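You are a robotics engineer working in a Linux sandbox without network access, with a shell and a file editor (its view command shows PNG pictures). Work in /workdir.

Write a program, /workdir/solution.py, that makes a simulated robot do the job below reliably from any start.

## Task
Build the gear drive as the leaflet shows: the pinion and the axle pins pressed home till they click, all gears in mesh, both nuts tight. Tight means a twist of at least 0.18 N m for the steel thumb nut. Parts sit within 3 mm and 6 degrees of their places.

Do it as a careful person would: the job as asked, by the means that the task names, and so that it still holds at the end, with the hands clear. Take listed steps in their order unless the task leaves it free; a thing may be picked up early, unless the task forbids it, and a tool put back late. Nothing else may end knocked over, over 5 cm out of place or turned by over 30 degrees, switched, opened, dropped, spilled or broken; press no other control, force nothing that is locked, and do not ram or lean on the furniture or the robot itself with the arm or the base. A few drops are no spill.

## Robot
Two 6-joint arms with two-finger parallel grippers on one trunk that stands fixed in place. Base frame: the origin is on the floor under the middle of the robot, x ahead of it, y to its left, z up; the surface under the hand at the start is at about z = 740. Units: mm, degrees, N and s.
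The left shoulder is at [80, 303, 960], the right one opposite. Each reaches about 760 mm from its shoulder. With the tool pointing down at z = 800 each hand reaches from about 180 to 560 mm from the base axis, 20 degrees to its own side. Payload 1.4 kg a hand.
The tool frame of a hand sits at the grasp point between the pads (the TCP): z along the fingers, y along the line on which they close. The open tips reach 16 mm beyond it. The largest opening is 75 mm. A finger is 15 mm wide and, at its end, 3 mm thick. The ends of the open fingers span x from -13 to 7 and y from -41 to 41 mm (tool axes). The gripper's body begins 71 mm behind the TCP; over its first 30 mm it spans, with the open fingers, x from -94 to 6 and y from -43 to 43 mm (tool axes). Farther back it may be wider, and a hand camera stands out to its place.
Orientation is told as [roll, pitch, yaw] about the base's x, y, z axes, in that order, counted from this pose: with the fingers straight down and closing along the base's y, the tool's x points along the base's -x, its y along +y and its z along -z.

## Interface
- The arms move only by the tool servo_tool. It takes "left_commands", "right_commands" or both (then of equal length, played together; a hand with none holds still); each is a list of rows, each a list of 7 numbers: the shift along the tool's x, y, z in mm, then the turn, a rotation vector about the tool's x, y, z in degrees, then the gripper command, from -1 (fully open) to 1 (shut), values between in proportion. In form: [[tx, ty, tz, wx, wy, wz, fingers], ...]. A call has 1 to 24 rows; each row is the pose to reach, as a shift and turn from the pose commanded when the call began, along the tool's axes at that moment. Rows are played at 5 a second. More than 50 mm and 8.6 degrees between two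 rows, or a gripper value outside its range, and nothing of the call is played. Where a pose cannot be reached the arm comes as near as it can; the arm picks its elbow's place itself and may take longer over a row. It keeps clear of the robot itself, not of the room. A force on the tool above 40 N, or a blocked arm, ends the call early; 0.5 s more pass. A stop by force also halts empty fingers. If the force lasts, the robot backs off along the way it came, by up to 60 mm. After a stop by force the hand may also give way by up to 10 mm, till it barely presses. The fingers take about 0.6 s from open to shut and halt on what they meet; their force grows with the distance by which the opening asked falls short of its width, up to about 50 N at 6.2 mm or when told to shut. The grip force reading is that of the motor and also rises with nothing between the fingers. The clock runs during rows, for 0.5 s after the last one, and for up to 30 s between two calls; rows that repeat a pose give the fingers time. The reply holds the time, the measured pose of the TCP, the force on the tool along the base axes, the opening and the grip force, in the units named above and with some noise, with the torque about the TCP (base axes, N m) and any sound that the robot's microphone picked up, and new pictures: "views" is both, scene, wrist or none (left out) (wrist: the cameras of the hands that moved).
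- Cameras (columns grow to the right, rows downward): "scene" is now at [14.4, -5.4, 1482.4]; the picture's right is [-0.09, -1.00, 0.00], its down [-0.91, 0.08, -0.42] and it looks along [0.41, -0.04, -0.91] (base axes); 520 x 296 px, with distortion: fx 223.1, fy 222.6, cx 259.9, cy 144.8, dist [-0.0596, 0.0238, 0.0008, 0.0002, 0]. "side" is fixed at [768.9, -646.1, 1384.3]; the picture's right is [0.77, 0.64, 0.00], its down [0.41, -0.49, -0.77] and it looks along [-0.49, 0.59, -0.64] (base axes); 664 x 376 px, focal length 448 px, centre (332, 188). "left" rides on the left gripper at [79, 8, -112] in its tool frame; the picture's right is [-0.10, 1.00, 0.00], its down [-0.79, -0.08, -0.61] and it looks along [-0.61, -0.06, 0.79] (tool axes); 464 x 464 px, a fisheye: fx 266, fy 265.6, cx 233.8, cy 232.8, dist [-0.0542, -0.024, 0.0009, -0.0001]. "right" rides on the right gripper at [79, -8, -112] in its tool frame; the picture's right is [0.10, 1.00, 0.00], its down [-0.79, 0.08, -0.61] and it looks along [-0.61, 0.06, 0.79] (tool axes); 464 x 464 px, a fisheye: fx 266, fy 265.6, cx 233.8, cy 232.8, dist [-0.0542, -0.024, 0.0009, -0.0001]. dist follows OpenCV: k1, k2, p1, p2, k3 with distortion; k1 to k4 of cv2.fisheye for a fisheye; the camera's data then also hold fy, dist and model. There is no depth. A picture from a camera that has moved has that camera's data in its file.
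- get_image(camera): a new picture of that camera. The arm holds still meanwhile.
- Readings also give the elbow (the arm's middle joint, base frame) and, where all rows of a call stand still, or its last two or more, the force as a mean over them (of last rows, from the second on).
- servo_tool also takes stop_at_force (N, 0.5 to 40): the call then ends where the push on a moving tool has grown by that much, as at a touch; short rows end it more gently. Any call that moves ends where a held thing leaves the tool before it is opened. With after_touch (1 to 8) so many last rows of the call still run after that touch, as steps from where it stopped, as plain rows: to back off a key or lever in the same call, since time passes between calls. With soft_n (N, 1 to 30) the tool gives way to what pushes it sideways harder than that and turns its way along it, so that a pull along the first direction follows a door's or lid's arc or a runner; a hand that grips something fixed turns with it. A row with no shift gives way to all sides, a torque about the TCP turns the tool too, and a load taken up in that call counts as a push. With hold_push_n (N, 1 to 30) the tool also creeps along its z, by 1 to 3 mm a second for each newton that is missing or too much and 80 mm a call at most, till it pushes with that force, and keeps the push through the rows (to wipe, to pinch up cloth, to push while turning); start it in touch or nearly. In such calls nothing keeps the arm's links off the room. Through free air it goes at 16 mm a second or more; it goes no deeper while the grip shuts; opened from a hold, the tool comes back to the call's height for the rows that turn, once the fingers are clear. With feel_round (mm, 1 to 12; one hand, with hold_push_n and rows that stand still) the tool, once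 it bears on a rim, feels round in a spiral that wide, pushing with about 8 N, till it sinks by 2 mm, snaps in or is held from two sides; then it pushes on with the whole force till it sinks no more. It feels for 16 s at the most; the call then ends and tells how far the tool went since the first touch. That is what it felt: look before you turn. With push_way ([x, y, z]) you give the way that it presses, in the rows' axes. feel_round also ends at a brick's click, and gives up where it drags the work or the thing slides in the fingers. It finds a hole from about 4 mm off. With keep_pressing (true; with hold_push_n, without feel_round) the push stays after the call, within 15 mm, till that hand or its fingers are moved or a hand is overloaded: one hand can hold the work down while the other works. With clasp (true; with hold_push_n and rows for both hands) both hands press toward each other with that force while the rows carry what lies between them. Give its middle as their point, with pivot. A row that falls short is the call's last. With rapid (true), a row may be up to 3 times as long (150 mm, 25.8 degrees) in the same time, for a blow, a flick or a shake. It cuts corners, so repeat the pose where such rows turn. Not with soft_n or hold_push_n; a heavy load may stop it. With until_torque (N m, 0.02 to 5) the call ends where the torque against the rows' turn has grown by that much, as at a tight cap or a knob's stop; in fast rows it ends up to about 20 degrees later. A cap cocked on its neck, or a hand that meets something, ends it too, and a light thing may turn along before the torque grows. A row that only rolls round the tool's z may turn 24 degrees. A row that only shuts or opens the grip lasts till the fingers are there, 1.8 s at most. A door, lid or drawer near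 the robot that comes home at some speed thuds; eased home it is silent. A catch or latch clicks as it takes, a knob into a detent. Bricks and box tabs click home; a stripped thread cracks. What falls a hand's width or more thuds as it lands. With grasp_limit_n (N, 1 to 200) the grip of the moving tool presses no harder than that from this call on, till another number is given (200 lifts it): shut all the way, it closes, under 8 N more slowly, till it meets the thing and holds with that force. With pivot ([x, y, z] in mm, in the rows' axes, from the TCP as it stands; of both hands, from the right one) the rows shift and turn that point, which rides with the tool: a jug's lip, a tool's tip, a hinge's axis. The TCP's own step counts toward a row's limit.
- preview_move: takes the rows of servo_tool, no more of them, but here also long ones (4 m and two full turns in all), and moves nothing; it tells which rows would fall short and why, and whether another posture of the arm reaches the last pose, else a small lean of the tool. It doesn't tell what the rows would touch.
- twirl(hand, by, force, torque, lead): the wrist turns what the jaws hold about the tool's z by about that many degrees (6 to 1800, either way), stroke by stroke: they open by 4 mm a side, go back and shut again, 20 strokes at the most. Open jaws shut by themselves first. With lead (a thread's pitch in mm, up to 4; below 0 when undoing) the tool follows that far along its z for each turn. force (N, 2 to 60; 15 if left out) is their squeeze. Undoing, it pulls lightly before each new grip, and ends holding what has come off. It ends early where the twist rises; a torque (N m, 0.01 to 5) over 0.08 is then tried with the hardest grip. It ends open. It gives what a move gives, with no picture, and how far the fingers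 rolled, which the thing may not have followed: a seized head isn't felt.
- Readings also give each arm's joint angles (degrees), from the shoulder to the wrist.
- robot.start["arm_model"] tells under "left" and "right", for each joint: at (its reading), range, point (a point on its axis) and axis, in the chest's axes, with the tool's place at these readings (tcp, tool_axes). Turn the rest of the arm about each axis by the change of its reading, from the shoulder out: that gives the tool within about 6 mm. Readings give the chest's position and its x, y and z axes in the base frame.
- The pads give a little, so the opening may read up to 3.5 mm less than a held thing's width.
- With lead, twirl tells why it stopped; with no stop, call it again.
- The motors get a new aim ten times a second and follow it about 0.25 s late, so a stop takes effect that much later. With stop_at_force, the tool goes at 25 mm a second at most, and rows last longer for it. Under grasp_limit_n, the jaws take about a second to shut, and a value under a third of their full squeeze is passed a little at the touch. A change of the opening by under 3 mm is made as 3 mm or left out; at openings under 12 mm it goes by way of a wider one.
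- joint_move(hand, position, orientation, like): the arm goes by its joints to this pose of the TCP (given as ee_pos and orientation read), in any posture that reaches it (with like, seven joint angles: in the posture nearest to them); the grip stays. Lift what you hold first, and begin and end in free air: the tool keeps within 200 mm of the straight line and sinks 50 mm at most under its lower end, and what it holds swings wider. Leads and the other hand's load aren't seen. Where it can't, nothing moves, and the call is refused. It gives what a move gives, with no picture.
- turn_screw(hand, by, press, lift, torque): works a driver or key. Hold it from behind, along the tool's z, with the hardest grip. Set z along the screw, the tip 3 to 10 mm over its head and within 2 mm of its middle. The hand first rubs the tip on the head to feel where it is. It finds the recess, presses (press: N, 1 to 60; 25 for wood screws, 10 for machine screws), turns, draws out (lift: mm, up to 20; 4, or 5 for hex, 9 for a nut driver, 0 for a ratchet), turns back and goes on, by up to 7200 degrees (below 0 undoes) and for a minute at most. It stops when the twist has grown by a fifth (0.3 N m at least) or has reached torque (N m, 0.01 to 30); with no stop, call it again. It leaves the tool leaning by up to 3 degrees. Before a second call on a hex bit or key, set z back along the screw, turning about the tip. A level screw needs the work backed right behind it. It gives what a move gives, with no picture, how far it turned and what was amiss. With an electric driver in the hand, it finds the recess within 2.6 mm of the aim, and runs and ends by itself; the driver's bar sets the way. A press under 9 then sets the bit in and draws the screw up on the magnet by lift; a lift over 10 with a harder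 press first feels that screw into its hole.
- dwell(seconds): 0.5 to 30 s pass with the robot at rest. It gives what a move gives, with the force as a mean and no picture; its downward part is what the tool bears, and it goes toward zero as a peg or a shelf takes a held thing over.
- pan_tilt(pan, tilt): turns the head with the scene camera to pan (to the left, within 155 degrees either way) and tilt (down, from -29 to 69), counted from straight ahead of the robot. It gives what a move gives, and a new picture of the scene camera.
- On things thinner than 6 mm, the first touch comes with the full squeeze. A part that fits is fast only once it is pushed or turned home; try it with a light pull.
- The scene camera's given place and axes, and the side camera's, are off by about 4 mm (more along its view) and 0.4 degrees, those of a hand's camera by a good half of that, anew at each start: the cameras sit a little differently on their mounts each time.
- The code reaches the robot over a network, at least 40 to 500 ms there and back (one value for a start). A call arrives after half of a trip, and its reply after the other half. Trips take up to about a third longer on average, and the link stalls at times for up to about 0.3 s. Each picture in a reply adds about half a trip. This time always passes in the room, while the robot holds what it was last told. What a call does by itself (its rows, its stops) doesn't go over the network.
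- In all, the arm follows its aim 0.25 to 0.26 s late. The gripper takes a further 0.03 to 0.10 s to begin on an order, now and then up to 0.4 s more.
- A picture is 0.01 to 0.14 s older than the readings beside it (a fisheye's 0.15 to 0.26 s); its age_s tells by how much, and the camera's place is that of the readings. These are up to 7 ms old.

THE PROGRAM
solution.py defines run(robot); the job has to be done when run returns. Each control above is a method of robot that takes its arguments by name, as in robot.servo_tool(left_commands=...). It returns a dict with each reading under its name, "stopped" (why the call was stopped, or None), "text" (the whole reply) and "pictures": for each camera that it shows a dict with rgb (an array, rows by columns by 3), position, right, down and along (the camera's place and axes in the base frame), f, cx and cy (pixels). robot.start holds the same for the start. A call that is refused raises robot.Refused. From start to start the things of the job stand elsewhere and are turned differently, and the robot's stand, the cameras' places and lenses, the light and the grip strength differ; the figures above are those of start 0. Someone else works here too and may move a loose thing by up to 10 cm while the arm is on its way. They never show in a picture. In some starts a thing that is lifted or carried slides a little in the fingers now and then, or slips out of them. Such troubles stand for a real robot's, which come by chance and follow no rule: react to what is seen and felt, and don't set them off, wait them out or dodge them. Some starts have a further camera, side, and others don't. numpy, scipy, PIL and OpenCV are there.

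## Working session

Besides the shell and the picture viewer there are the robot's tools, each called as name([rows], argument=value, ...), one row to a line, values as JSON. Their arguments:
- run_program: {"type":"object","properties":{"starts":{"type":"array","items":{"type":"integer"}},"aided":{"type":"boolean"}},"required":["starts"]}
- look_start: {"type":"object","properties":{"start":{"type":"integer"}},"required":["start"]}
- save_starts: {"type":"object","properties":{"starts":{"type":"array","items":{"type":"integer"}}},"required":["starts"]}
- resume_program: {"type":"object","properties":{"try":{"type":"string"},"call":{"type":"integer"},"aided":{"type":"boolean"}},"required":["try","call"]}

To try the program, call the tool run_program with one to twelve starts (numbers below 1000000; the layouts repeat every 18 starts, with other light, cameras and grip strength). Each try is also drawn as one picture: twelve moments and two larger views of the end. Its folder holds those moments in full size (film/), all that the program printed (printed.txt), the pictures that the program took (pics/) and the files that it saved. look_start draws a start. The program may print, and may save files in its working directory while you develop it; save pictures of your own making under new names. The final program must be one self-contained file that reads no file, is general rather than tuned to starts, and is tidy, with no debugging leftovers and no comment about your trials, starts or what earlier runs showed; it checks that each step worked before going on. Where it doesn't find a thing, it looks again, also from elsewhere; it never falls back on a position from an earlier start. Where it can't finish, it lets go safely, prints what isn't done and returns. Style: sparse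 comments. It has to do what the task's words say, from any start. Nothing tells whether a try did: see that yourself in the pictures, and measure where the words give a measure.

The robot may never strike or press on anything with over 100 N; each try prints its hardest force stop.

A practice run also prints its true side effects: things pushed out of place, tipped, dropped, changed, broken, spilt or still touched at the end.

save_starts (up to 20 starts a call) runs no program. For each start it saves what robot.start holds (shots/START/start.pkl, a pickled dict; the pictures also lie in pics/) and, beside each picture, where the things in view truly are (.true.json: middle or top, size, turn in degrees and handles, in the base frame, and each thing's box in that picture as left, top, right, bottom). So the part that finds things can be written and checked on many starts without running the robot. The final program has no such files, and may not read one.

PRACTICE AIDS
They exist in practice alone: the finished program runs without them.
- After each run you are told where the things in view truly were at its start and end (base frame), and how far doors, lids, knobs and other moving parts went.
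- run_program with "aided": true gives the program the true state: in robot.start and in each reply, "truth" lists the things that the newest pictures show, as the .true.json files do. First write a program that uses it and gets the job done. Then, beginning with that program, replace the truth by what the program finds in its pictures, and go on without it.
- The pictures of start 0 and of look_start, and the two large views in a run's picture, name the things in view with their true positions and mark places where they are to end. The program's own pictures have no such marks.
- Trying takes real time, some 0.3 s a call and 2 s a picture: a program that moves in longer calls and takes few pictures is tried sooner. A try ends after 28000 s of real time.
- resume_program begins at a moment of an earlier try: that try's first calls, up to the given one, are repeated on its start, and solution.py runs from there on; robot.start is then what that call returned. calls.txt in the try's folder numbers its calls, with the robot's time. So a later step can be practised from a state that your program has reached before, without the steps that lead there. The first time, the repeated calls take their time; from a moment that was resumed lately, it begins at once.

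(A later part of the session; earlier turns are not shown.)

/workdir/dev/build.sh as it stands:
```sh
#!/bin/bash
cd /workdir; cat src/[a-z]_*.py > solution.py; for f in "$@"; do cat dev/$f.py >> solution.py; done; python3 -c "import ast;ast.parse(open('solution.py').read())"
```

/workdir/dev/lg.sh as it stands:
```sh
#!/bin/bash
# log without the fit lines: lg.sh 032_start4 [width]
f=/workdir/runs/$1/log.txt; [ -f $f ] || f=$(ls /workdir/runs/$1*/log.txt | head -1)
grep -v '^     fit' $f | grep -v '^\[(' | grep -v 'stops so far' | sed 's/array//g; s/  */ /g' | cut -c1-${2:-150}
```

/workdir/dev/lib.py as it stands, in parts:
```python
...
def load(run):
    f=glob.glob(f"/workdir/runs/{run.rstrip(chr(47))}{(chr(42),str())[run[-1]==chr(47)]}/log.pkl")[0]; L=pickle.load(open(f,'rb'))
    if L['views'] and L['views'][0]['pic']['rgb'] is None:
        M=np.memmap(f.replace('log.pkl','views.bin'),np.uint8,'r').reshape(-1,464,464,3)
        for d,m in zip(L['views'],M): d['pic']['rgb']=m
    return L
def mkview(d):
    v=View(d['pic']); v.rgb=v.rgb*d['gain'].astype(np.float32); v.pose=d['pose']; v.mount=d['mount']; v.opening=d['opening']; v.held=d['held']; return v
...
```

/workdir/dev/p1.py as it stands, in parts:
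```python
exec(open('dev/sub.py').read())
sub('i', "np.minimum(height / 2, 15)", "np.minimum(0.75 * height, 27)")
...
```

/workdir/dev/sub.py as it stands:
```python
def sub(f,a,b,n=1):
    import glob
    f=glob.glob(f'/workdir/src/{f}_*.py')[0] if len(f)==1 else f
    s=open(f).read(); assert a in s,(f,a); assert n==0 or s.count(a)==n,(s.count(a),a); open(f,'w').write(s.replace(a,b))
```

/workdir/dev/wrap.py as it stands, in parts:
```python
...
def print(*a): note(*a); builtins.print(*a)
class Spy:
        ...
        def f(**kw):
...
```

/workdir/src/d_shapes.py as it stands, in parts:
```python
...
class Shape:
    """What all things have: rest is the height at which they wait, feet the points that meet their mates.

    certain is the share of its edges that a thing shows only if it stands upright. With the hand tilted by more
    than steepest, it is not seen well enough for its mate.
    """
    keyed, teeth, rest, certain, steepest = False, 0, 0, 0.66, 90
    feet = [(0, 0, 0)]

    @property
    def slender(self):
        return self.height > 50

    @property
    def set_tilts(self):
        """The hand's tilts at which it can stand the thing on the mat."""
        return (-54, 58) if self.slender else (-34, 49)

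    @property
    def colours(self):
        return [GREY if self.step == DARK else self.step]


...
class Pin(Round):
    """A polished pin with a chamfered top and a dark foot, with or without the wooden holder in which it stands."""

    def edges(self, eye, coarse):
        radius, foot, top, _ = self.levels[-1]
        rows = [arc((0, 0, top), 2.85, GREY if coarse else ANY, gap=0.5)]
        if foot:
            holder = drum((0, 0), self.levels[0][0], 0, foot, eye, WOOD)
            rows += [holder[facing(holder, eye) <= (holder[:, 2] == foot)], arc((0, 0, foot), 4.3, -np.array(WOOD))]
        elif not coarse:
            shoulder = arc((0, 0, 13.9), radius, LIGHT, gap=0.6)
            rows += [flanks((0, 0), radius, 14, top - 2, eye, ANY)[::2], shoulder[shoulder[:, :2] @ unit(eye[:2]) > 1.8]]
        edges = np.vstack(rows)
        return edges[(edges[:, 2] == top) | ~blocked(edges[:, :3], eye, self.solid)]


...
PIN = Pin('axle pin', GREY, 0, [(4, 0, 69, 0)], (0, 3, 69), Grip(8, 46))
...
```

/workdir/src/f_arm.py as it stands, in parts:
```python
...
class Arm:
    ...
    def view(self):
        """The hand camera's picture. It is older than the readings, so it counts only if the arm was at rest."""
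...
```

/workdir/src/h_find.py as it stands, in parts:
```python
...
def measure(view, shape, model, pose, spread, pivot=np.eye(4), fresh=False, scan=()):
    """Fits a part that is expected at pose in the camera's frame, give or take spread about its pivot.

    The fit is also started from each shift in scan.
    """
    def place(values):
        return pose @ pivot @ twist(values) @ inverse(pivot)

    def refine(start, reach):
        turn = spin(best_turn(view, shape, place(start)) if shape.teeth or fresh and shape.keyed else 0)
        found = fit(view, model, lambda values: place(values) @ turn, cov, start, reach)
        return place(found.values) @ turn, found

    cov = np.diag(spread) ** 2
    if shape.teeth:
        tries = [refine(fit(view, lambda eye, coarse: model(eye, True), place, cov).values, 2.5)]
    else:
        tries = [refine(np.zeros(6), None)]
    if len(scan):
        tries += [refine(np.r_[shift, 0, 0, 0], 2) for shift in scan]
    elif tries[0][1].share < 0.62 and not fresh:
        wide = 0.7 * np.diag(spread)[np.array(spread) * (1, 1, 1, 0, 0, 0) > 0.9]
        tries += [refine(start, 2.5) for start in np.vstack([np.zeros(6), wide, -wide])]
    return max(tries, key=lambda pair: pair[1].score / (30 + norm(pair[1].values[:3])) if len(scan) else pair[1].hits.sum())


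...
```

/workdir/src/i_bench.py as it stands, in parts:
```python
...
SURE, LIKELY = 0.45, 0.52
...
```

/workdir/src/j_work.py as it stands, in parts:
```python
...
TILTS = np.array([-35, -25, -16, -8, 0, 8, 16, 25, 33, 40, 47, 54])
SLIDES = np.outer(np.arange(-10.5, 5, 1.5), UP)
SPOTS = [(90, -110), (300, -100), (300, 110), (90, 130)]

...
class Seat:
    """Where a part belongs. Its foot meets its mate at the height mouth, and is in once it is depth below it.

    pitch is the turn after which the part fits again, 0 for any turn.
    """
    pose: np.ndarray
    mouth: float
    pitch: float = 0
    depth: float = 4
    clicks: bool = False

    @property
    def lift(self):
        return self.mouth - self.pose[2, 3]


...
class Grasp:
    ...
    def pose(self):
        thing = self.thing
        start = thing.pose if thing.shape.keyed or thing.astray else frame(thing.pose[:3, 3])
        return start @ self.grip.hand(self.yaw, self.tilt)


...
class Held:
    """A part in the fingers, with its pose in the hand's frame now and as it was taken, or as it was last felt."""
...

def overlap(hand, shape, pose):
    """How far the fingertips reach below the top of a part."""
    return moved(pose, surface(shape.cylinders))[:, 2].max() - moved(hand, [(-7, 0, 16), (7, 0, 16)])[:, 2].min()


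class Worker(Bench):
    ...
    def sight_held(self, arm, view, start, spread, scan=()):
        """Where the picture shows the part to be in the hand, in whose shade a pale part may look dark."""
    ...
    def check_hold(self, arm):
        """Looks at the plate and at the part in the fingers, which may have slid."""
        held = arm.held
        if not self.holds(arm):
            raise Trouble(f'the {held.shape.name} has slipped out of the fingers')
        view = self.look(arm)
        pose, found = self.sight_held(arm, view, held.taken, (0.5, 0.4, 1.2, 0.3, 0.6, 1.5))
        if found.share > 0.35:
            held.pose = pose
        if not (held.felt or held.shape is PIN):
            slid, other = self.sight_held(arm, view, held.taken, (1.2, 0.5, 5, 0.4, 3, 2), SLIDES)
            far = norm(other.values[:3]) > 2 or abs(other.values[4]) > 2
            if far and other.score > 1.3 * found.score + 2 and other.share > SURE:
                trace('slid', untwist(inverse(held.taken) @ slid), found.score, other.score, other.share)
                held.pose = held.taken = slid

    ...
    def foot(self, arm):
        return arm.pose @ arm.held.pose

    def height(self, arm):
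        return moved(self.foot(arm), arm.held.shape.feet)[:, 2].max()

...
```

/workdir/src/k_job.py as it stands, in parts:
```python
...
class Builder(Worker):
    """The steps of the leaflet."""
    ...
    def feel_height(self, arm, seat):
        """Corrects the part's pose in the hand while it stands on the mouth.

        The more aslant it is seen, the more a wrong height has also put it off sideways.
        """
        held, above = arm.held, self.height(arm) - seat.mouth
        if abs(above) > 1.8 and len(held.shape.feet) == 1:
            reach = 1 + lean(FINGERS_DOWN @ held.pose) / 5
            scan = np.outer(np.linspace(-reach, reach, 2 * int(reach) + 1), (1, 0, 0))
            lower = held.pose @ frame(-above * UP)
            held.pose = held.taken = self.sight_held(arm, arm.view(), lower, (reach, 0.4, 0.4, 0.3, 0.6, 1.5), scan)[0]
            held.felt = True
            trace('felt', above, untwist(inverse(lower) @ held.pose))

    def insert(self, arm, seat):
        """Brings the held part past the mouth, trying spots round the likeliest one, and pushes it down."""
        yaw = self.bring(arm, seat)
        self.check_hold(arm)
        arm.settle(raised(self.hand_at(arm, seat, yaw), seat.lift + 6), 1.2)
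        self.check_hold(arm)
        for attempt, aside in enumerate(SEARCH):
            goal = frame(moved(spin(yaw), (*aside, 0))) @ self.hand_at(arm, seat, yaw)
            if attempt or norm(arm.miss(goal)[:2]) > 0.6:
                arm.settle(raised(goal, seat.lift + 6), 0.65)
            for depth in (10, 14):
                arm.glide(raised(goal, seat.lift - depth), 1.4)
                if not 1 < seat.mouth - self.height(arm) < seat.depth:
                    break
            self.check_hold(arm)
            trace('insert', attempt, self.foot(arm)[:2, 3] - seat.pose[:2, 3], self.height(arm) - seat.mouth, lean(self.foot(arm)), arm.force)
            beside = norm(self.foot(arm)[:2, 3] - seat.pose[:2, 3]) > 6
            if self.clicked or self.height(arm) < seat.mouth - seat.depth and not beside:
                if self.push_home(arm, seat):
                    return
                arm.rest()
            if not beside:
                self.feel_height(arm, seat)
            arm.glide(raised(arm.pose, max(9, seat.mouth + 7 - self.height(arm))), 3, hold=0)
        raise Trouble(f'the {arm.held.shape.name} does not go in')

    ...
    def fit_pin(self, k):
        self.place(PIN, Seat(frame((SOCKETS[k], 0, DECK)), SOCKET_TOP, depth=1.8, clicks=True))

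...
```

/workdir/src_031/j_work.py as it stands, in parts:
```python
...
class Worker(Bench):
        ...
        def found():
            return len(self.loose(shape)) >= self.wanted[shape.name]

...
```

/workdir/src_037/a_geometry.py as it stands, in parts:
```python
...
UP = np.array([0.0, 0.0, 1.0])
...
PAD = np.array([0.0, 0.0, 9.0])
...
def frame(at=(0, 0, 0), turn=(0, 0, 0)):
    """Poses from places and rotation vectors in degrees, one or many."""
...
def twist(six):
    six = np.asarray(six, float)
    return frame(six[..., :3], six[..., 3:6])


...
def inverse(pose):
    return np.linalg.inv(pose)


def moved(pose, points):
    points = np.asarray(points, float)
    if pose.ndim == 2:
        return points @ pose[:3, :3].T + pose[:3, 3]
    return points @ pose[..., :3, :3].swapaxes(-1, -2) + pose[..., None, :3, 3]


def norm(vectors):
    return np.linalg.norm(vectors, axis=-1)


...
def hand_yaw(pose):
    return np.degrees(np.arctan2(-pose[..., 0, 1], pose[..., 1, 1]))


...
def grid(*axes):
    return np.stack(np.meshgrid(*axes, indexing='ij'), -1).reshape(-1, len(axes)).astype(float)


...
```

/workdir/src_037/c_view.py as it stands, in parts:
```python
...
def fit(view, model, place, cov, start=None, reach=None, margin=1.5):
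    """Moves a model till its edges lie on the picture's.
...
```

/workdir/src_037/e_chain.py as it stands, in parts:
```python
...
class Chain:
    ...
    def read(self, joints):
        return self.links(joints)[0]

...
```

```bash
cd /workdir && sed -n '/^class Fit/,/^def fit/p;/^def probe/,/^$/p' src/c_view.py; cat > dev/t48.py <<'E'
exec(open('/workdir/dev/lib.py').read())
rows=pickle.load(open('/workdir/v/pins.pkl','rb')); G={}
for r in rows: G.setdefault((r['run'],r['k']),[]).append(r)
for key,R in G.items():
    out=[]
    start=R[0]['d']['held'][0][0]
    for r in R[:3]:
        v=mkview(r['d']); v.held=[]; v.opening+=1.4; hand=inverse(start); pivot=frame(moved(hand,PAD)[2]*UP,hand_yaw(hand)*UP); pose=inverse(v.mount)@start
        place=lambda x: pose@pivot@twist(x)@inverse(pivot)
        base=fit(v,PIN.edges,place,np.diag((0.5,0.4,1.2,0.3,0.6,1.5))**2)
        cov=np.diag((0.6,0.4,5,0.3,3.5,1.5))**2
        T=[fit(v,PIN.edges,place,cov,np.array([0,0,z,0,t,0.]),2) for z in np.arange(-10.5,5,1.5) for t in (-6,-3,0,3,6)]
        o=max(T,key=lambda f:f.score/(30+norm(f.values[:3])+abs(f.values[4])))
        far=norm(o.values[:3])>2 or abs(o.values[4])>2
        out.append(f"{base.score:4.0f}/{len(base.hits)} {o.score:3.0f} z{o.values[2]:5.1f} t{o.values[4]:5.1f}"+('*' if far and o.score>1.3*base.score+2 and o.share>SURE else ' '))
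    if any('*' in s for s in out) or key in (('041_start6',1),('037_start26',3),('039_start26',3)): print(key,' | '.join(out),flush=True)
E
time python3 dev/t48.py
```

```text
def probe(view, pixels, normals, steps, reach, span):
    """How far along each normal the best colour step lies, and how strong it is."""
    pace = max(0.5, span / 2)
    half = int(round(span / pace))
    count = int(np.ceil(reach / pace)) + 1 + half
    offsets = np.arange(-count, count + 1) * pace
    places = pixels[:, None] + offsets[:, None] * normals[:, None]
    profile = sample(view.blurred(max(0.8, span / 2)), places)
    change = profile[:, :-2 * half] - profile[:, 2 * half:]
    offsets = offsets[half + 1:-half - 1]
    score = np.where(steps.any(1)[:, None], (change * steps[:, None]).sum(2), 0.7 * norm(change))
    before, here, after = score[:, :-2], score[:, 1:-1], score[:, 2:]
    peaks = np.where((here >= before) & (here > after), np.maximum(here, 0), 0)
    best = np.argmax(np.sqrt(peaks) * np.exp(-0.5 * (offsets / reach) ** 2), 1)
    before, here, after = (a[np.arange(len(best)), best] for a in (before, peaks, after))
    between = np.clip(0.5 * (before - after) / np.minimum(before - 2 * here + after, -1e-6), -0.5, 0.5)
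    return offsets[best] + pace * between, here

class Fit:
    values: np.ndarray
    cov: np.ndarray
    edges: np.ndarray
    support: np.ndarray

    @property
    def hits(self):
        return self.support > 0

    @property
    def share(self):
        return self.hits.sum() / max(len(self.hits), 12)

    @property
    def score(self):
        """How much speaks for the model's height: upright edges do not count."""
        return self.support @ (1 - abs(self.edges[:, 5]))


def fit(view, model, place, cov, start=None, reach=None, margin=1.5):
('035_start19', 1)   24/47  26 z  2.0 t  0.2  |   22/47  33 z  2.4 t  0.5* |   24/48  36 z  2.0 t  0.3*
('035_start22', 3)    2/56  30 z -5.3 t -0.4* |    3/56  28 z -4.2 t  0.1* |    5/55  27 z -3.9 t -0.1*
('037_start26', 3)   16/59  23 z -1.0 t -1.3  |   19/59  27 z  0.4 t  2.3* |   13/58  28 z  0.9 t  2.7*
('037_start35', 3)   15/53  20 z -0.5 t  0.8  |   15/53  24 z -2.6 t  5.3* |   15/53  21 z  0.6 t -1.4 
('037_start46', 1)   21/53  25 z -1.0 t -0.8  |   15/53  31 z  4.0 t  3.1* |   17/53  25 z -1.0 t -0.8 
('039_start26', 2)   17/60  28 z  0.7 t  2.1* |   19/61  24 z -1.2 t -0.9  |   20/62  24 z -1.5 t -1.7 
('039_start26', 3)   19/58  22 z  0.8 t  1.9  |   16/57  23 z -0.8 t -2.2* |   16/57  22 z -0.5 t -1.6 
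('040_start1', 1)   27/49  38 z -0.8 t -1.0  |   20/47  40 z -2.5 t  2.0* |   28/51  37 z -1.2 t -0.3 
('041_start6', 1)    5/55  31 z -8.8 t -3.7* |    9/55  31 z -8.5 t -3.7* |    3/52  26 z -1.4 t -4.9*
('041_start9', 1)   20/51  29 z -5.6 t -3.6* |   21/52  21 z -0.0 t  0.5  |   21/51  25 z -1.6 t -0.9 
real	0m48.745s
user	0m48.758s
sys	0m0.109s
```

```bash
cd /workdir && python3 - <<'E'
exec(open('dev/sub.py').read())
sub('h', "tries += [refine(np.r_[shift, 0, 0, 0], 2) for shift in scan]", "tries += [refine(start, 2) for start in scan]")
sub('h', "The fit is also started from each shift in scan.", "The fit is also started from each small motion in scan.")
sub('j', "SLIDES = np.outer(np.arange(-10.5, 5, 1.5), UP)\n", "")
sub('j', '''def overlap(hand, shape, pose):''', '''def slips(ahead=(0,), up=(0,), tips=(0,)):
    """Small motions that the fingers leave a part: ahead, up, and tipping about the line on which they close."""
    return grid(ahead, [0], up, [0], tips, [0])


def overlap(hand, shape, pose):''')
sub('j', '''        if not (held.felt or held.shape is PIN):
            slid, other = self.sight_held(arm, view, held.taken, (1.2, 0.5, 5, 0.4, 3, 2), SLIDES)
            far = norm(other.values[:3]) > 2 or abs(other.values[4]) > 2
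            if far and other.score > 1.3 * found.score + 2 and other.share > SURE:
''', '''        if not held.felt:
            scan = slips(up=np.arange(-10.5, 5, 1.5), tips=held.shape.tips)
            slid, other = self.sight_held(arm, view, held.taken, (1.2, 0.5, 5, 0.4, 3, 2), scan)
            far = norm(other.values[:3]) > 2 or abs(other.values[4]) > 2
            if far and other.score > held.shape.convincing * found.score + 2 and other.share > SURE:
''')
sub('d', '''    than steepest, it is not seen well enough for its mate.
    """
    keyed, teeth, rest, certain, steepest = False, 0, 0, 0.66, 90
''', '''    than steepest, it is not seen well enough for its mate. It has slid in the fingers if it fits better elsewhere
    by the factor convincing; there it is looked for at these tips.
    """
    keyed, teeth, rest, certain, steepest, convincing, tips = False, 0, 0, 0.66, 90, 1.3, (0,)
''')
sub('d', '''with or without the wooden holder in which it stands."""
''', '''with or without the wooden holder in which it stands."""
    convincing, tips = 2.3, (-6, -3, 0, 3, 6)
''')
sub('k', '''            scan = np.outer(np.linspace(-reach, reach, 2 * int(reach) + 1), (1, 0, 0))
            lower = held.pose @ frame(-above * UP)
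            held.pose = held.taken = self.sight_held(arm, arm.view(), lower, (reach, 0.4, 0.4, 0.3, 0.6, 1.5), scan)[0]
''', '''            tips = held.shape.tips if abs(above) > 3 else (0,)
            scan = slips(ahead=np.linspace(-reach, reach, 2 * int(reach) + 1), tips=tips)
            lower, spread = held.pose @ frame(-above * UP), (reach, 0.4, 0.4, 0.3, max(0.6, max(tips) / 2), 1.5)
            held.pose = held.taken = self.sight_held(arm, arm.view(), lower, spread, scan)[0]
''')
sub('k', '''            beside = norm(self.foot(arm)[:2, 3] - seat.pose[:2, 3]) > 6
''', '''            sunk = seat.mouth - self.height(arm)
            beside = norm(self.foot(arm)[:2, 3] - seat.pose[:2, 3]) > 6 or sunk > seat.deepest
''')
sub('k', "if self.clicked or self.height(arm) < seat.mouth - seat.depth and not beside:", "if self.clicked or sunk > seat.depth and not beside:")
sub('k', "SOCKET_TOP, depth=1.8, clicks=True)", "SOCKET_TOP, depth=1.8, deepest=9, clicks=True)")
sub('j', '''    pitch is the turn after which the part fits again, 0 for any turn.
''', '''    It gets below deepest unpressed only beside its mate. pitch is the turn after which it fits again, 0 for any.
''')
sub('j', '''    depth: float = 4
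''', '''    depth: float = 4
    deepest: float = np.inf
''')
E
grep -n "def grid" -A4 src/a_geometry.py; cat > dev/t48.py <<'E'
exec(open('/workdir/dev/lib.py').read())
rows=pickle.load(open('/workdir/v/pins.pkl','rb')); G={}
for r in rows: G.setdefault((r['run'],r['k']),[]).append(r)
b=Builder.__new__(Builder)
def trace(*a): print('  ',key,r['call'],*[np.round(x,2) if not isinstance(x,str) else x for x in a],flush=True)
for key,R in G.items():
    start=R[0]['d']['held'][0][0]; arm=type('A',(),{})(); arm.held=Held(PIN,PIN.grips[0],start,start); arm.opening=7
    for r in R[:3]:
        v=mkview(r['d']); arm.mount=v.mount; b.look=lambda a: v; arm.view=lambda: v
        b.check_hold(arm)
    if key==('041_start6',1):
        arm.held=Held(PIN,PIN.grips[0],start,start); b.height=lambda a: 8.88; b.feel_height(arm,Seat(np.eye(4),0))
E
time python3 dev/t48.py
```

```text
103:def grid(*axes):
104-    return np.stack(np.meshgrid(*axes, indexing='ij'), -1).reshape(-1, len(axes)).astype(float)
105-
106-
107-def blocked(points, eye, cylinders):
   ('035_start22', 3) 137 slid [ 0.45 -0.19 -5.08  0.14 -0.07  0.  ] 3.11 30.71 0.84
   ('041_start6', 1) 129 slid [ 0.52  2.34 -7.11  2.83 -0.66  0.06] 5.19 26.88 0.8
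   ('041_start6', 1) 140 felt 8.88 [ 1.1   3.09  0.03  3.46 -0.96 -0.03]
real	0m52.132s
user	0m52.155s
sys	0m0.120s
```

```bash
cd /workdir && rm -f v/pins.pkl; rm -rf src_031 src_036; cp -r src src_042; dev/build.sh wrap x6; head -c 600 runs/041_start9/calls.txt
```

```text
1 1.6 s joint_move
2 3.2 s joint_move
3 4.5 s pan_tilt
4 10.3 s servo_tool
5 11.2 s servo_tool
6 13.6 s servo_tool
7 14.5 s servo_tool
8 20.6 s servo_tool
9 21.5 s servo_tool
10 25.7 s servo_tool
11 29.4 s servo_tool
12 30.3 s servo_tool
13 34.4 s servo_tool
14 38.1 s servo_tool
15 39.0 s servo_tool
16 44.6 s servo_tool
17 49.7 s servo_tool
18 50.5 s servo_tool
19 54.7 s servo_tool
20 58.4 s servo_tool
21 59.3 s servo_tool
22 62.8 s servo_tool
23 65.9 s servo_tool
24 66.8 s servo_tool
25 71.5 s servo_tool
26 72.4 s servo_tool
27 75.7 s servo_tool
28 76.6 s servo_tool
29 79.5 s servo_tool
30 80
```

run_program(starts=[100,101,102,103,104,105,106,107])

```text
start 100: the program ran to its end; ended at 2152 s after 834 calls; force stops 0; side effects: none; picture: runs/042_start100/film.png
truly, at the start (base frame, mm): red gear motor middle [552.0, -468.0, 767.0], turned -97.0 degrees; yellow spacer middle [409.0, 90.0, 755.0], turned -33.0 degrees; yellow gear middle [490.0, 222.0, 765.0], turned -175.0 degrees; orange spacer middle [407.0, 313.0, 759.0], turned -105.0 degrees; orange gear middle [685.0, 201.0, 761.0], turned -73.0 degrees; blue spacer middle [324.0, 8.0, 763.0], turned -4.0 degrees; blue gear middle [665.0, -89.0, 757.0], turned -142.0 degrees; black sleeve middle [639.0, 35.0, 779.0], turned -166.0 degrees; black sleeve middle [443.0, 313.0, 779.0], turned 12.0 degrees; bridge bar middle [370.0, -60.0, 764.0], turned -90.0 degrees; white pinion middle [604.0,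 -194.0, 758.0], turned 118.0 degrees; axle pin middle [490.0, -260.0, 783.0], turned -90.0 degrees; axle pin middle [490.0, -310.0, 783.0], turned -90.0 degrees; axle pin middle [490.0, -360.0, 783.0], turned -90.0 degrees; steel thumb nut middle [368.0, -284.0, 755.0], turned -112.0 degrees; steel thumb nut middle [592.0, -392.0, 755.0], turned 157.0 degrees
truly, at the end (base frame, mm): red gear motor middle [489.0, -122.0, 779.0], turned -90.0 degrees; yellow spacer middle [490.0, -60.0, 781.0], turned -72.0 degrees; yellow gear middle [490.0, -60.0, 803.0], turned -151.0 degrees; orange spacer middle [490.0, -23.0, 785.0], turned -112.0 degrees; orange gear middle [490.0, -23.0, 807.0], turned -66.0 degrees; blue spacer middle [491.0, 13.0, 789.0], turned 0.0 degrees; blue gear middle [490.0, 13.0, 811.0], turned -99.0 degrees; black sleeve middle [489.0, -174.0, 790.0], turned 179.0 degrees; black sleeve middle [490.0, 54.0, 790.0], turned 162.0 degrees; bridge bar middle [490.0, -60.0, 823.0], turned -90.0 degrees; white pinion middle [489.0, -96.0, 796.0], turned 101.0 degrees; axle pin middle [490.0, -60.0, 795.0], turned -175.0 degrees; axle pin middle [490.0, -23.0, 795.0], turned 0.0 degrees; axle pin middle [490.0, 13.0, 795.0], turned -81.0 degrees; steel thumb nut middle [491.0, 54.0, 832.0], turned 66.0 degrees; steel thumb nut middle [489.0, -174.0, 832.0], turned -29.0 degrees

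start 101: the program ran to its end; ended at 2502 s after 970 calls; force stops 0; side effects: none; picture: runs/042_start101/film.png
truly, at the start (base frame, mm): red gear motor middle [466.0, -348.0, 767.0], turned 2.0 degrees; yellow spacer middle [405.0, 176.0, 755.0], turned -24.0 degrees; yellow gear middle [389.0, 340.0, 765.0], turned 9.0 degrees; orange spacer middle [655.0, 334.0, 759.0], turned -30.0 degrees; orange gear middle [638.0, 171.0, 761.0], turned 112.0 degrees; blue spacer middle [510.0, 412.0, 763.0], turned -116.0 degrees; blue gear middle [532.0, 290.0, 757.0], turned -110.0 degrees; black sleeve middle [613.0, 381.0, 779.0], turned -93.0 degrees; black sleeve middle [468.0, 385.0, 779.0], turned 38.0 degrees; bridge bar middle [370.0, 40.0, 764.0], turned -90.0 degrees; white pinion middle [364.0, -131.0, 758.0], turned 3.0 degrees; axle pin middle [490.0, -160.0, 783.0], turned -90.0 degrees; axle pin middle [490.0, -210.0, 783.0], turned -90.0 degrees; axle pin middle [490.0, -260.0, 783.0], turned -90.0 degrees; steel thumb nut middle [393.0, -330.0, 755.0], turned -114.0 degrees; steel thumb nut middle [628.0, 4.0, 755.0], turned 41.0 degrees
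truly, at the end (base frame, mm): red gear motor middle [489.0, -21.0, 779.0], turned -90.0 degrees; yellow spacer middle [490.0, 41.0, 781.0], turned -120.0 degrees; yellow gear middle [490.0, 41.0, 803.0], turned 148.0 degrees; orange spacer middle [491.0, 77.0, 785.0], turned -36.0 degrees; orange gear middle [491.0, 77.0, 807.0], turned 123.0 degrees; blue spacer middle [491.0, 114.0, 789.0], turned 93.0 degrees; blue gear middle [491.0, 114.0, 811.0], turned -116.0 degrees; black sleeve middle [489.0, -73.0, 790.0], turned -152.0 degrees; black sleeve middle [490.0, 154.0, 790.0], turned 174.0 degrees; bridge bar middle [490.0, 41.0, 823.0], turned -90.0 degrees; white pinion middle [489.0, 4.0, 796.0], turned -63.0 degrees; axle pin middle [490.0, 41.0, 796.0], turned -27.0 degrees; axle pin middle [491.0, 114.0, 795.0], turned -15.0 degrees; axle pin middle [490.0, 77.0, 796.0], turned -52.0 degrees; steel thumb nut middle [491.0, 154.0, 832.0], turned -40.0 degrees; steel thumb nut middle [489.0, -74.0, 833.0], turned 166.0 degrees

start 102: the program ran to its end; ended at 2377 s after 979 calls; force stops 0; side effects: none; picture: runs/042_start102/film.png
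truly, at the start (base frame, mm): red gear motor middle [620.0, -145.0, 767.0], turned 28.0 degrees; yellow spacer middle [645.0, 54.0, 755.0], turned -93.0 degrees; yellow gear middle [606.0, 143.0, 765.0], turned 23.0 degrees; orange spacer middle [404.0, -8.0, 759.0], turned 129.0 degrees; orange gear middle [441.0, 326.0, 761.0], turned 35.0 degrees; blue spacer middle [693.0, -21.0, 763.0], turned -37.0 degrees; blue gear middle [572.0, 308.0, 757.0], turned -21.0 degrees; black sleeve middle [517.0, 101.0, 779.0], turned -75.0 degrees; black sleeve middle [412.0, 40.0, 779.0], turned -109.0 degrees; bridge bar middle [370.0, -60.0, 764.0], turned -90.0 degrees; white pinion middle [337.0, -377.0, 758.0], turned -131.0 degrees; axle pin middle [490.0, -260.0, 783.0], turned -90.0 degrees; axle pin middle [490.0, -310.0, 783.0], turned -90.0 degrees; axle pin middle [490.0, -360.0, 783.0], turned -90.0 degrees; steel thumb nut middle [340.0, -254.0, 755.0], turned -122.0 degrees; steel thumb nut middle [459.0, -264.0, 755.0], turned -96.0 degrees
truly, at the end (base frame, mm): red gear motor middle [490.0, -121.0, 779.0], turned -90.0 degrees; yellow spacer middle [490.0, -60.0, 781.0], turned -83.0 degrees; yellow gear middle [490.0, -60.0, 803.0], turned -2.0 degrees; orange spacer middle [490.0, -23.0, 785.0], turned 145.0 degrees; orange gear middle [490.0, -23.0, 807.0], turned -54.0 degrees; blue spacer middle [490.0, 13.0, 789.0], turned 7.0 degrees; blue gear middle [490.0, 13.0, 811.0], turned -50.0 degrees; black sleeve middle [490.0, -174.0, 790.0], turned -136.0 degrees; black sleeve middle [490.0, 54.0, 790.0], turned 100.0 degrees; bridge bar middle [489.0, -61.0, 823.0], turned -90.0 degrees; white pinion middle [490.0, -96.0, 796.0], turned -31.0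 degrees; axle pin middle [490.0, -60.0, 795.0], turned 145.0 degrees; axle pin middle [490.0, -23.0, 795.0], turned -10.0 degrees; axle pin middle [490.0, 13.0, 795.0], turned -75.0 degrees; steel thumb nut middle [490.0, 54.0, 832.0], turned -100.0 degrees; steel thumb nut middle [490.0, -174.0, 832.0], turned -39.0 degrees

start 103: the program ran to its end; ended at 2382 s after 872 calls; force stops 0; side effects: none; picture: runs/042_start103/film.png
truly, at the start (base frame, mm): red gear motor middle [331.0, -219.0, 767.0], turned 92.0 degrees; yellow spacer middle [359.0, 243.0, 755.0], turned -51.0 degrees; yellow gear middle [556.0, 115.0, 765.0], turned 10.0 degrees; orange spacer middle [330.0, 212.0, 759.0], turned 103.0 degrees; orange gear middle [567.0, 320.0, 761.0], turned 156.0 degrees; blue spacer middle [369.0, 9.0, 763.0], turned 72.0 degrees; blue gear middle [542.0, -28.0, 757.0], turned 28.0 degrees; black sleeve middle [622.0, 221.0, 779.0], turned -14.0 degrees; black sleeve middle [514.0, 210.0, 779.0], turned -15.0 degrees; bridge bar middle [320.0, -10.0, 764.0], turned -90.0 degrees; white pinion middle [359.0, -302.0, 758.0], turned -31.0 degrees; axle pin middle [440.0, -210.0, 783.0], turned -90.0 degrees; axle pin middle [440.0, -260.0, 783.0], turned -90.0 degrees; axle pin middle [440.0, -310.0, 783.0], turned -90.0 degrees; steel thumb nut middle [635.0, -253.0, 755.0], turned -92.0 degrees; steel thumb nut middle [569.0, -100.0, 755.0], turned 20.0 degrees
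truly, at the end (base frame, mm): red gear motor middle [440.0, -71.0, 779.0], turned -90.0 degrees; yellow spacer middle [440.0, -10.0, 781.0], turned -100.0 degrees; yellow gear middle [440.0, -10.0, 803.0], turned 55.0 degrees; orange spacer middle [440.0, 27.0, 785.0], turned -66.0 degrees; orange gear middle [440.0, 27.0, 807.0], turned 159.0 degrees; blue spacer middle [440.0, 63.0, 789.0], turned 77.0 degrees; blue gear middle [440.0, 63.0, 811.0], turned 76.0 degrees; black sleeve middle [440.0, -124.0, 790.0], turned -45.0 degrees; black sleeve middle [441.0, 103.0, 790.0], turned 12.0 degrees; bridge bar middle [439.0, -11.0, 823.0], turned -90.0 degrees; white pinion middle [440.0, -46.0, 796.0], turned 0.0 degrees; axle pin middle [440.0, 27.0, 795.0], turned 100.0 degrees; axle pin middle [440.0, -10.0, 795.0], turned -136.0 degrees; axle pin middle [440.0, 63.0, 795.0], turned 135.0 degrees; steel thumb nut middle [440.0, -124.0, 832.0], turned -105.0 degrees; steel thumb nut middle [441.0, 104.0, 832.0], turned 0.0 degrees

start 104: the program ran to its end; ended at 2303 s after 921 calls; force stops 0; side effects: none; picture: runs/042_start104/film.png
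truly, at the start (base frame, mm): red gear motor middle [578.0, -220.0, 767.0], turned 51.0 degrees; yellow spacer middle [495.0, 141.0, 755.0], turned -159.0 degrees; yellow gear middle [391.0, 294.0, 765.0], turned -53.0 degrees; orange spacer middle [529.0, 223.0, 759.0], turned -73.0 degrees; orange gear middle [576.0, -50.0, 761.0], turned 41.0 degrees; blue spacer middle [365.0, -3.0, 763.0], turned -111.0 degrees; blue gear middle [389.0, 186.0, 757.0], turned -6.0 degrees; black sleeve middle [551.0, 132.0, 779.0], turned -99.0 degrees; black sleeve middle [397.0, 101.0, 779.0], turned 9.0 degrees; bridge bar middle [320.0, -60.0, 764.0], turned -90.0 degrees; white pinion middle [398.0, -262.0, 758.0], turned 144.0 degrees; axle pin middle [440.0, -260.0, 783.0], turned -90.0 degrees; axle pin middle [440.0, -310.0, 783.0], turned -90.0 degrees; axle pin middle [440.0, -360.0, 783.0], turned -90.0 degrees; steel thumb nut middle [627.0, -341.0, 755.0], turned -93.0 degrees; steel thumb nut middle [327.0, -380.0, 755.0], turned 19.0 degrees
truly, at the end (base frame, mm): red gear motor middle [439.0, -122.0, 779.0], turned -91.0 degrees; yellow gear middle [440.0, -60.0, 803.0], turned -143.0 degrees; orange spacer middle [440.0, -23.0, 785.0], turned -102.0 degrees; orange gear middle [440.0, -23.0, 807.0], turned 16.0 degrees; blue spacer middle [440.0, 13.0, 789.0], turned -108.0 degrees; blue gear middle [440.0, 13.0, 811.0], turned 78.0 degrees; black sleeve middle [439.0, -175.0, 790.0], turned -76.0 degrees; black sleeve middle [440.0, 53.0, 790.0], turned 59.0 degrees; bridge bar middle [440.0, -61.0, 823.0], turned -90.0 degrees; white pinion middle [440.0, -97.0, 796.0], turned 119.0 degrees; axle pin middle [440.0, -60.0, 795.0], turned -105.0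 degrees; axle pin middle [440.0, 13.0, 795.0], turned 123.0 degrees; axle pin middle [440.0, -24.0, 795.0], turned 79.0 degrees; steel thumb nut middle [440.0, -175.0, 832.0], turned -108.0 degrees; steel thumb nut middle [440.0, 53.0, 832.0], turned 20.0 degrees

start 105: the program ran to its end; ended at 1880 s after 797 calls; force stops 0; side effects: none; picture: runs/042_start105/film.png
truly, at the start (base frame, mm): red gear motor middle [543.0, -270.0, 767.0], turned 80.0 degrees; yellow spacer middle [224.0, 173.0, 755.0], turned -6.0 degrees; yellow gear middle [517.0, 322.0, 765.0], turned 37.0 degrees; orange spacer middle [367.0, 231.0, 759.0], turned -14.0 degrees; orange gear middle [564.0, -14.0, 761.0], turned 154.0 degrees; blue spacer middle [254.0, 312.0, 763.0], turned 123.0 degrees; blue gear middle [533.0, 79.0, 757.0], turned 131.0 degrees; black sleeve middle [473.0, -63.0, 779.0], turned -162.0 degrees; black sleeve middle [399.0, 212.0, 779.0], turned 172.0 degrees; bridge bar middle [270.0, -10.0, 764.0], turned -90.0 degrees; white pinion middle [321.0, -177.0, 758.0], turned -168.0 degrees; axle pin middle [390.0, -210.0, 783.0], turned -90.0 degrees; axle pin middle [390.0, -260.0, 783.0], turned -90.0 degrees; axle pin middle [390.0, -310.0, 783.0], turned -90.0 degrees; steel thumb nut middle [318.0, 49.0, 755.0], turned -89.0 degrees; steel thumb nut middle [283.0, -368.0, 755.0], turned 143.0 degrees
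truly, at the end (base frame, mm): red gear motor middle [390.0, -72.0, 779.0], turned -91.0 degrees; yellow spacer middle [390.0, -10.0, 781.0], turned -110.0 degrees; yellow gear middle [390.0, -10.0, 803.0], turned 115.0 degrees; orange spacer middle [390.0, 26.0, 785.0], turned 157.0 degrees; orange gear middle [390.0, 26.0, 807.0], turned 109.0 degrees; blue spacer middle [391.0, 63.0, 789.0], turned 93.0 degrees; blue gear middle [390.0, 63.0, 811.0], turned -43.0 degrees; black sleeve middle [389.0, -125.0, 790.0], turned 93.0 degrees; black sleeve middle [390.0, 104.0, 790.0], turned -54.0 degrees; bridge bar middle [390.0, -10.0, 823.0], turned -91.0 degrees; white pinion middle [390.0, -46.0, 796.0], turned 101.0 degrees; axle pin middle [390.0, -10.0, 795.0], turned -90.0 degrees; axle pin middle [390.0, 63.0, 795.0], turned -56.0 degrees; axle pin middle [390.0, 27.0, 795.0], turned -50.0 degrees; steel thumb nut middle [389.0, -124.0, 832.0], turned -99.0 degrees; steel thumb nut middle [390.0, 104.0, 833.0], turned 4.0 degrees

start 106: the program ran to its end; ended at 2046 s after 834 calls; force stops 0; side effects: none; picture: runs/042_start106/film.png
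truly, at the start (base frame, mm): red gear motor middle [461.0, -461.0, 767.0], turned -90.0 degrees; yellow spacer middle [594.0, 53.0, 755.0], turned -7.0 degrees; yellow gear middle [546.0, 306.0, 765.0], turned 60.0 degrees; orange spacer middle [393.0, 273.0, 759.0], turned 55.0 degrees; orange gear middle [694.0, 219.0, 761.0], turned 104.0 degrees; blue spacer middle [451.0, 239.0, 763.0], turned 113.0 degrees; blue gear middle [647.0, 135.0, 757.0], turned 159.0 degrees; black sleeve middle [326.0, 22.0, 779.0], turned 94.0 degrees; black sleeve middle [418.0, -139.0, 779.0], turned -12.0 degrees; bridge bar middle [370.0, -60.0, 764.0], turned -90.0 degrees; white pinion middle [516.0, -225.0, 758.0], turned 172.0 degrees; axle pin middle [490.0, -260.0, 783.0], turned -90.0 degrees; axle pin middle [490.0, -310.0, 783.0], turned -90.0 degrees; axle pin middle [490.0, -360.0, 783.0], turned -90.0 degrees; steel thumb nut middle [362.0, -427.0, 755.0], turned 31.0 degrees; steel thumb nut middle [582.0, -475.0, 755.0], turned 113.0 degrees
truly, at the end (base frame, mm): red gear motor middle [489.0, -121.0, 779.0], turned -91.0 degrees; yellow spacer middle [490.0, -60.0, 781.0], turned 17.0 degrees; yellow gear middle [490.0, -60.0, 803.0], turned 71.0 degrees; orange spacer middle [490.0, -23.0, 785.0], turned 112.0 degrees; orange gear middle [490.0, -23.0, 807.0], turned 110.0 degrees; blue spacer middle [490.0, 13.0, 789.0], turned 171.0 degrees; blue gear middle [490.0, 13.0, 811.0], turned 95.0 degrees; black sleeve middle [491.0, 54.0, 790.0], turned -147.0 degrees; black sleeve middle [489.0, -174.0, 790.0], turned -108.0 degrees; bridge bar middle [489.0, -60.0, 823.0], turned -90.0 degrees; white pinion middle [490.0, -96.0, 796.0], turned 175.0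 degrees; axle pin middle [490.0, -60.0, 795.0], turned -145.0 degrees; axle pin middle [490.0, -23.0, 795.0], turned 0.0 degrees; axle pin middle [490.0, 13.0, 795.0], turned -20.0 degrees; steel thumb nut middle [491.0, 54.0, 832.0], turned 44.0 degrees; steel thumb nut middle [489.0, -174.0, 832.0], turned 99.0 degrees

start 107: the program ran to its end; ended at 1764 s after 736 calls; force stops 0; side effects: none; picture: runs/042_start107/film.png
truly, at the start (base frame, mm): red gear motor middle [461.0, -461.0, 767.0], turned -66.0 degrees; yellow spacer middle [234.0, 211.0, 755.0], turned -7.0 degrees; yellow gear middle [312.0, 321.0, 765.0], turned -78.0 degrees; orange spacer middle [550.0, 142.0, 759.0], turned -159.0 degrees; orange gear middle [397.0, 164.0, 761.0], turned 89.0 degrees; blue spacer middle [397.0, 272.0, 763.0], turned 62.0 degrees; blue gear middle [550.0, 264.0, 757.0], turned -154.0 degrees; black sleeve middle [502.0, 106.0, 779.0], turned -123.0 degrees; black sleeve middle [505.0, 159.0, 779.0], turned 34.0 degrees; bridge bar middle [270.0, -60.0, 764.0], turned -90.0 degrees; white pinion middle [581.0, -352.0, 758.0], turned 118.0 degrees; axle pin middle [390.0, -260.0, 783.0], turned -90.0 degrees; axle pin middle [390.0, -310.0, 783.0], turned -90.0 degrees; axle pin middle [390.0, -360.0, 783.0], turned -90.0 degrees; steel thumb nut middle [462.0, -224.0, 755.0], turned 12.0 degrees; steel thumb nut middle [564.0, -278.0, 755.0], turned -73.0 degrees
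truly, at the end (base frame, mm): red gear motor middle [389.0, -122.0, 779.0], turned -92.0 degrees; yellow spacer middle [390.0, -60.0, 781.0], turned -87.0 degrees; yellow gear middle [390.0, -60.0, 803.0], turned -175.0 degrees; orange spacer middle [390.0, -23.0, 785.0], turned 116.0 degrees; orange gear middle [390.0, -23.0, 807.0], turned 166.0 degrees; blue spacer middle [390.0, 14.0, 789.0], turned 29.0 degrees; blue gear middle [390.0, 13.0, 811.0], turned 5.0 degrees; black sleeve middle [389.0, -174.0, 790.0], turned 178.0 degrees; black sleeve middle [391.0, 54.0, 790.0], turned 40.0 degrees; bridge bar middle [390.0, -60.0, 823.0], turned -91.0 degrees; white pinion middle [390.0, -97.0, 796.0], turned -122.0 degrees; axle pin middle [390.0, -60.0, 795.0], turned -75.0 degrees; axle pin middle [390.0, 13.0, 795.0], turned -50.0 degrees; axle pin middle [390.0, -23.0, 795.0], turned -15.0 degrees; steel thumb nut middle [391.0, 54.0, 832.0], turned 2.0 degrees; steel thumb nut middle [389.0, -174.0, 832.0], turned 21.0 degrees
```

```bash
cd /workdir; cat > dev/sum.sh <<'E'
#!/bin/bash
# sum.sh RUN : clicks, troubles, slides and nut twists of each try
for d in /workdir/runs/$1_start*; do f=$d/log.txt
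echo "== $(basename $d) snaps $(grep -c 'heard: .*snap' $f) other sounds: $(grep 'heard: ' $f | grep -v snap | sed 's/  */ /g' | tr '\n' ';' | cut -c1-150) $(grep '^rss' $f)"
awk '/^STEP/{s=$2" "$3" "$4} /TROUBLE|slid|felt|set down|stray|Traceback/{print "   "s":"$0} / insert [3-9]| insert 1[0-9]| grip [3-9]/{print "   "s":"$0}' $f | sed 's/array//g; s/  */ /g' | cut -c1-${2:-130}
awk '/^STEP thumb/{if(l)print l; l=""} / wind /{l="   twist "$4" idle "$5} END{print l}' $f | tr '\n' ' '; echo
done
E
chmod +x dev/sum.sh; dev/sum.sh 042
```

```text
== 042_start100 snaps 4 other sounds:  rss 271
 the pinion 239.8: [105] TROUBLE the fingers do not get down round a part
 the pinion 239.8: [147] insert 3 [-0.45 -0.32] -8.2 0.47 [-0.04 -0.35 3.41]
   twist 0.4 idle 0.05    twist 0.48 idle 0.05 
== 042_start101 snaps 4 other sounds:  rss 284
 the motor 168.4: [74] set down 0.0 [245. -99. 0.] 0.22
 the pinion 290.5: [150] insert 3 [-2.07 -0.27] -0.59 0.34 [ 1.71 -0.63 5.52]
 the pinion 290.5: [157] insert 4 [-1.27 1.33] 0.54 0.51 [1.07 1.23 7.15]
 the pinion 290.5: [163] insert 5 [ 3.34 -0.95] 0.74 0.4 [1.48 0.21 6.81]
 the pinion 290.5: [167] insert 6 [-2.57 -1.04] -0.06 0.09 [1.37 0.11 6.1 ]
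 the pinion 290.5: [171] insert 7 [-1.09 0.04] -8.45 0.14 [0.25 0.4 4.12]
 the orange spacer: [314] slid [ 0.52 -1.01 2.3 -1.64 -0.45 0. ] 23.6 41.01 0.63
 the orange spacer: [339] insert 3 [2.44 5.67] -1.52 2.04 [-1.09 -1.43 6.33]
 the orange spacer: [346] insert 4 [3.25 6.57] -1.45 2.13 [-0.69 -1.47 5.54]
 the orange spacer: [351] insert 5 [0.55 3.15] -10.12 0.42 [-0.11 -0.26 0.93]
 thumb nut 1: [596] slid [ 0.13 0.38 -0.03 1.99 -2.02 -0.03] 52.0 75.45 0.96
 thumb nut 1: [653] TROUBLE the fingers do not get down round a part
 thumb nut 2: [785] TROUBLE the fingers do not get down round a part
 thumb nut 2: [815] set down 0.0 [140. -99. 0.] 46.82
   twist 0.43 idle 0.05    twist 0.36 idle 0.05 
== 042_start102 snaps 4 other sounds:  rss 279
 the motor 155.1: [66] TROUBLE the motor is not where it was
 the motor 155.1: [83] set down 0.0 [ 280. -132. 0.] 47.46
 the motor 155.1: [91] TROUBLE something is in the way of the motor
 the motor 155.1: [104] TROUBLE the fingers did not close on the motor
 the motor 155.1: [122] set down 0.0 [350. -66. 0.] 0.14
 the yellow spacer: [290] set down 0.0 [175. -99. 0.] 46.97
 the blue spacer: [362] TROUBLE the fingers do not get down round a part
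 the blue spacer: [382] set down 0.0 [-175. -66. 0.] 54.26
 thumb nut 1: [623] felt -2.0 [ 0.08 -3.36 -0.04 -0.03 0.01 -0. ]
 thumb nut 2: [895] TROUBLE the fingers do not get down round a part
   twist 0.38 idle 0.05    twist 0.39 idle 0.05 
== 042_start103 snaps 4 other sounds:  rss 276
 thumb nut 1: [695] TROUBLE the nut does not get tight
   twist 0.46 idle 0.05    twist 0.4 idle 0.05 
== 042_start104 snaps 4 other sounds:  rss 278
 the motor 163.7: [77] set down 0.0 [ 210. -132. 0.] 16.57
 the bridge bar: [462] TROUBLE the right arm was stopped: stopped in row 4 (right hand): the held thing left the tool; the command
 the bridge bar: [483] set down 0.0 [-210. 0. 0.] 0.15
 thumb nut 1: [596] TROUBLE the fingers do not get down round a part
   twist 0.4 idle 0.03    twist 0.44 idle 0.05 
== 042_start105 snaps 4 other sounds:  rss 307
 the orange spacer: [236] TROUBLE something is in the way of the orange spacer
 the orange spacer: [251] slid [-0.34 -0.18 0.5 -0.51 1.97 0. ] 17.1 25.24 0.56
 the orange gear: [315] TROUBLE the orange gear is not where it was
 sleeve 2 984.7: [431] TROUBLE the sleeve is not where it was
 thumb nut 2: [726] TROUBLE the fingers do not get down round a part
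   twist 0.36 idle 0.04    twist 0.38 idle 0.04 
== 042_start106 snaps 4 other sounds:  rss 279
 the blue gear: [327] TROUBLE the left arm does not reach there
 thumb nut 1: [578] TROUBLE the fingers do not get down round a part
 thumb nut 2: [768] TROUBLE the fingers do not get down round a part
   twist 0.39 idle 0.05    twist 0.39 idle 0.04 
== 042_start107 snaps 4 other sounds:  rss 261
 the motor 154.0: [72] set down 0.0 [210. -99. 0.] 0.26
   twist 0.44 idle 0.05    twist 0.37 idle 0.06 
```

```bash
cd /workdir && dev/lg.sh 042_start103 120 | sed -n '/STEP thumb nut 1/,/STEP thumb nut 2/p' | awk '!/ wind /{print} / wind /{n++}' | cut -c1-110 | head -90
```

```text
STEP thumb nut 1 1349.4 476
 [480] plan True 44.23 right 135 25
 [488] grip 0 [-0.65 -0.63 -1.32] [-0.51 0.56 0.67]
 [501] insert 0 [ 0.39 -0.98] 0.72 0.21 [ 0.54 -1.05 7.04]
 [508] insert 1 [-0.51 1.38] -7.28 0.47 [-0.51 0.01 0.33]
 [509] home [-0.95 1.63 0.86] 0.51 [ 0.99 -1.19 0.38] 
 [509] home [-0.95 1.63 0.86] 0.51 [ 0.99 -1.19 0.38] 
 [513] inspect [0.41 0.31 1.16] -0.0 0.86
 [513] sweep left 0 138.46 -13.85
 [519] grip 0 [-0.98 -0.39 0.53] [ 0.08 -0.29 0.6 ]
 [519] stroke 0 84.92 85.61 0.81 [-0.98 -0.39 0.53]
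 [522] turned 152.31 False 0.03 None
 [526] stroke 1 84.48 85.42 0.62 [ 1.89 -0.83 -0.06]
 [529] turned 152.31 False 0.04 None
 [533] stroke 2 84.04 84.96 0.75 [ 2.2 -0.86 -0.51]
 [536] turned 152.31 False 0.02 None
 [540] stroke 3 83.63 84.6 0.75 [ 0.82 -1.34 -0.5 ]
 [543] turned 152.31 False 0.06 None
 [547] stroke 4 83.06 83.79 0.68 [ 1.6 -0.66 -0.58]
 [550] turned 152.31 False 0.06 None
 [554] stroke 5 82.52 83.32 0.67 [ 1.38 -1.11 -0.92]
 [557] turned 152.31 False 0.07 None
 [561] stroke 6 82.03 82.87 0.76 [ 0.6 -1.39 -1.02]
 [564] turned 152.31 False 0.04 None
 [569] grip 0 [-1.08 0.77 -0.23] [ 0.33 1.67 -0.01]
 [569] stroke 7 81.66 82.71 0.76 [-1.08 0.77 -0.23]
 [572] turned 152.31 False 0.04 None
 [576] stroke 8 81.15 81.97 0.75 [ 0.72 -1.16 -1.05]
 [579] turned 152.31 False 0.05 None
 [583] stroke 9 80.71 81.66 0.77 [ 1.34 -1.94 -1.18]
 [586] turned 152.31 False 0.04 None
 [590] stroke 10 80.15 80.91 0.69 [ 1.32 -0.47 -0.7 ]
 [593] turned 152.31 False 0.08 None
 [597] stroke 11 79.66 80.52 0.63 [ 1.13 -1.12 -0.95]
 [600] turned 152.31 False 0.04 None
 [604] stroke 12 79.22 80.16 0.75 [ 1.21 -0.57 -0.27]
 [607] turned 152.31 False 0.03 None
 [611] stroke 13 78.78 79.72 0.73 [ 1.11 -1.27 -0.8 ]
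 [614] turned 152.31 False 0.03 None
 [618] stroke 14 78.34 79.28 0.66 [ 1.2 -1.09 -1.45]
 [621] stopped in row 12 (left hand): the torque grew by the amount asked; the commanded pose is now the measu
 [622] turned 152.31 True -0.04 None
 [626] stroke 15 77.94 78.93 0.77 [ 0.93 -2.08 -0.89]
 [629] stopped in row 3 (left hand): the torque grew by the amount asked; the commanded pose is now the measur
 [630] turned 6.92 True -0.01 None
 [633] stroke 16 77.95 78.81 0.69 [-1.34 0.58 -1.75]
 [636] stopped in row 4 (left hand): the torque grew by the amount asked; the commanded pose is now the measur
 [637] turned 6.92 True 0.07 None
 [640] stroke 17 78.0 78.91 0.8 [-0.26 -1.31 -1.52]
 [643] stopped in row 4 (left hand): the torque grew by the amount asked; the commanded pose is now the measur
 [644] turned 13.85 True 0.05 None
 [647] stroke 18 78.01 78.89 0.7 [ 0.55 -0.81 -1.93]
 [650] stopped in row 4 (left hand): the torque grew by the amount asked; the commanded pose is now the measur
 [651] turned 13.85 True 0.04 None
 [654] stroke 19 78.16 79.26 0.7 [ 1.15 -1.51 -0.78]
 [657] stopped in row 4 (left hand): the torque grew by the amount asked; the commanded pose is now the measur
 [658] turned 13.85 True 0.07 None
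 [661] stroke 20 77.94 78.48 0.73 [-0.31 -1.34 -2.68]
 [664] stopped in row 16 (left hand): the torque grew by the amount asked; the commanded pose is now the measu
 [665] turned 83.08 True 0.14 None
 [668] stroke 21 77.79 78.81 0.73 [ 0.37 -0.68 -1. ]
 [671] stopped in row 4 (left hand): the torque grew by the amount asked; the commanded pose is now the measur
 [672] turned 13.85 True 0.03 None
 [675] stroke 22 77.85 78.8 0.8 [-0.69 -0.27 -1. ]
 [678] stopped in row 5 (left hand): the torque grew by the amount asked; the commanded pose is now the measur
 [679] turned 13.85 True 0.2 None
 [682] stroke 23 77.84 78.69 0.86 [-0.79 -0.6 -1.52]
 [685] stopped in row 5 (left hand): the torque grew by the amount asked; the commanded pose is now the measur
 [686] turned 13.85 True 0.1 None
 [689] stroke 24 77.88 78.81 0.72 [ 0.75 -1.54 -1.19]
 [692] turned 152.31 False 0.05 None
 [695] TROUBLE the nut does not get tight
 [697] sweep left 0 180.0 27.69
 [701] grip 0 [-0.68 -0.8 -0.45] [0.15 0.04 0.73]
 [701] stroke 0 77.27 77.96 0.77 [-0.68 -0.8 -0.45]
STEP thumb nut 2 1939.7 711
```

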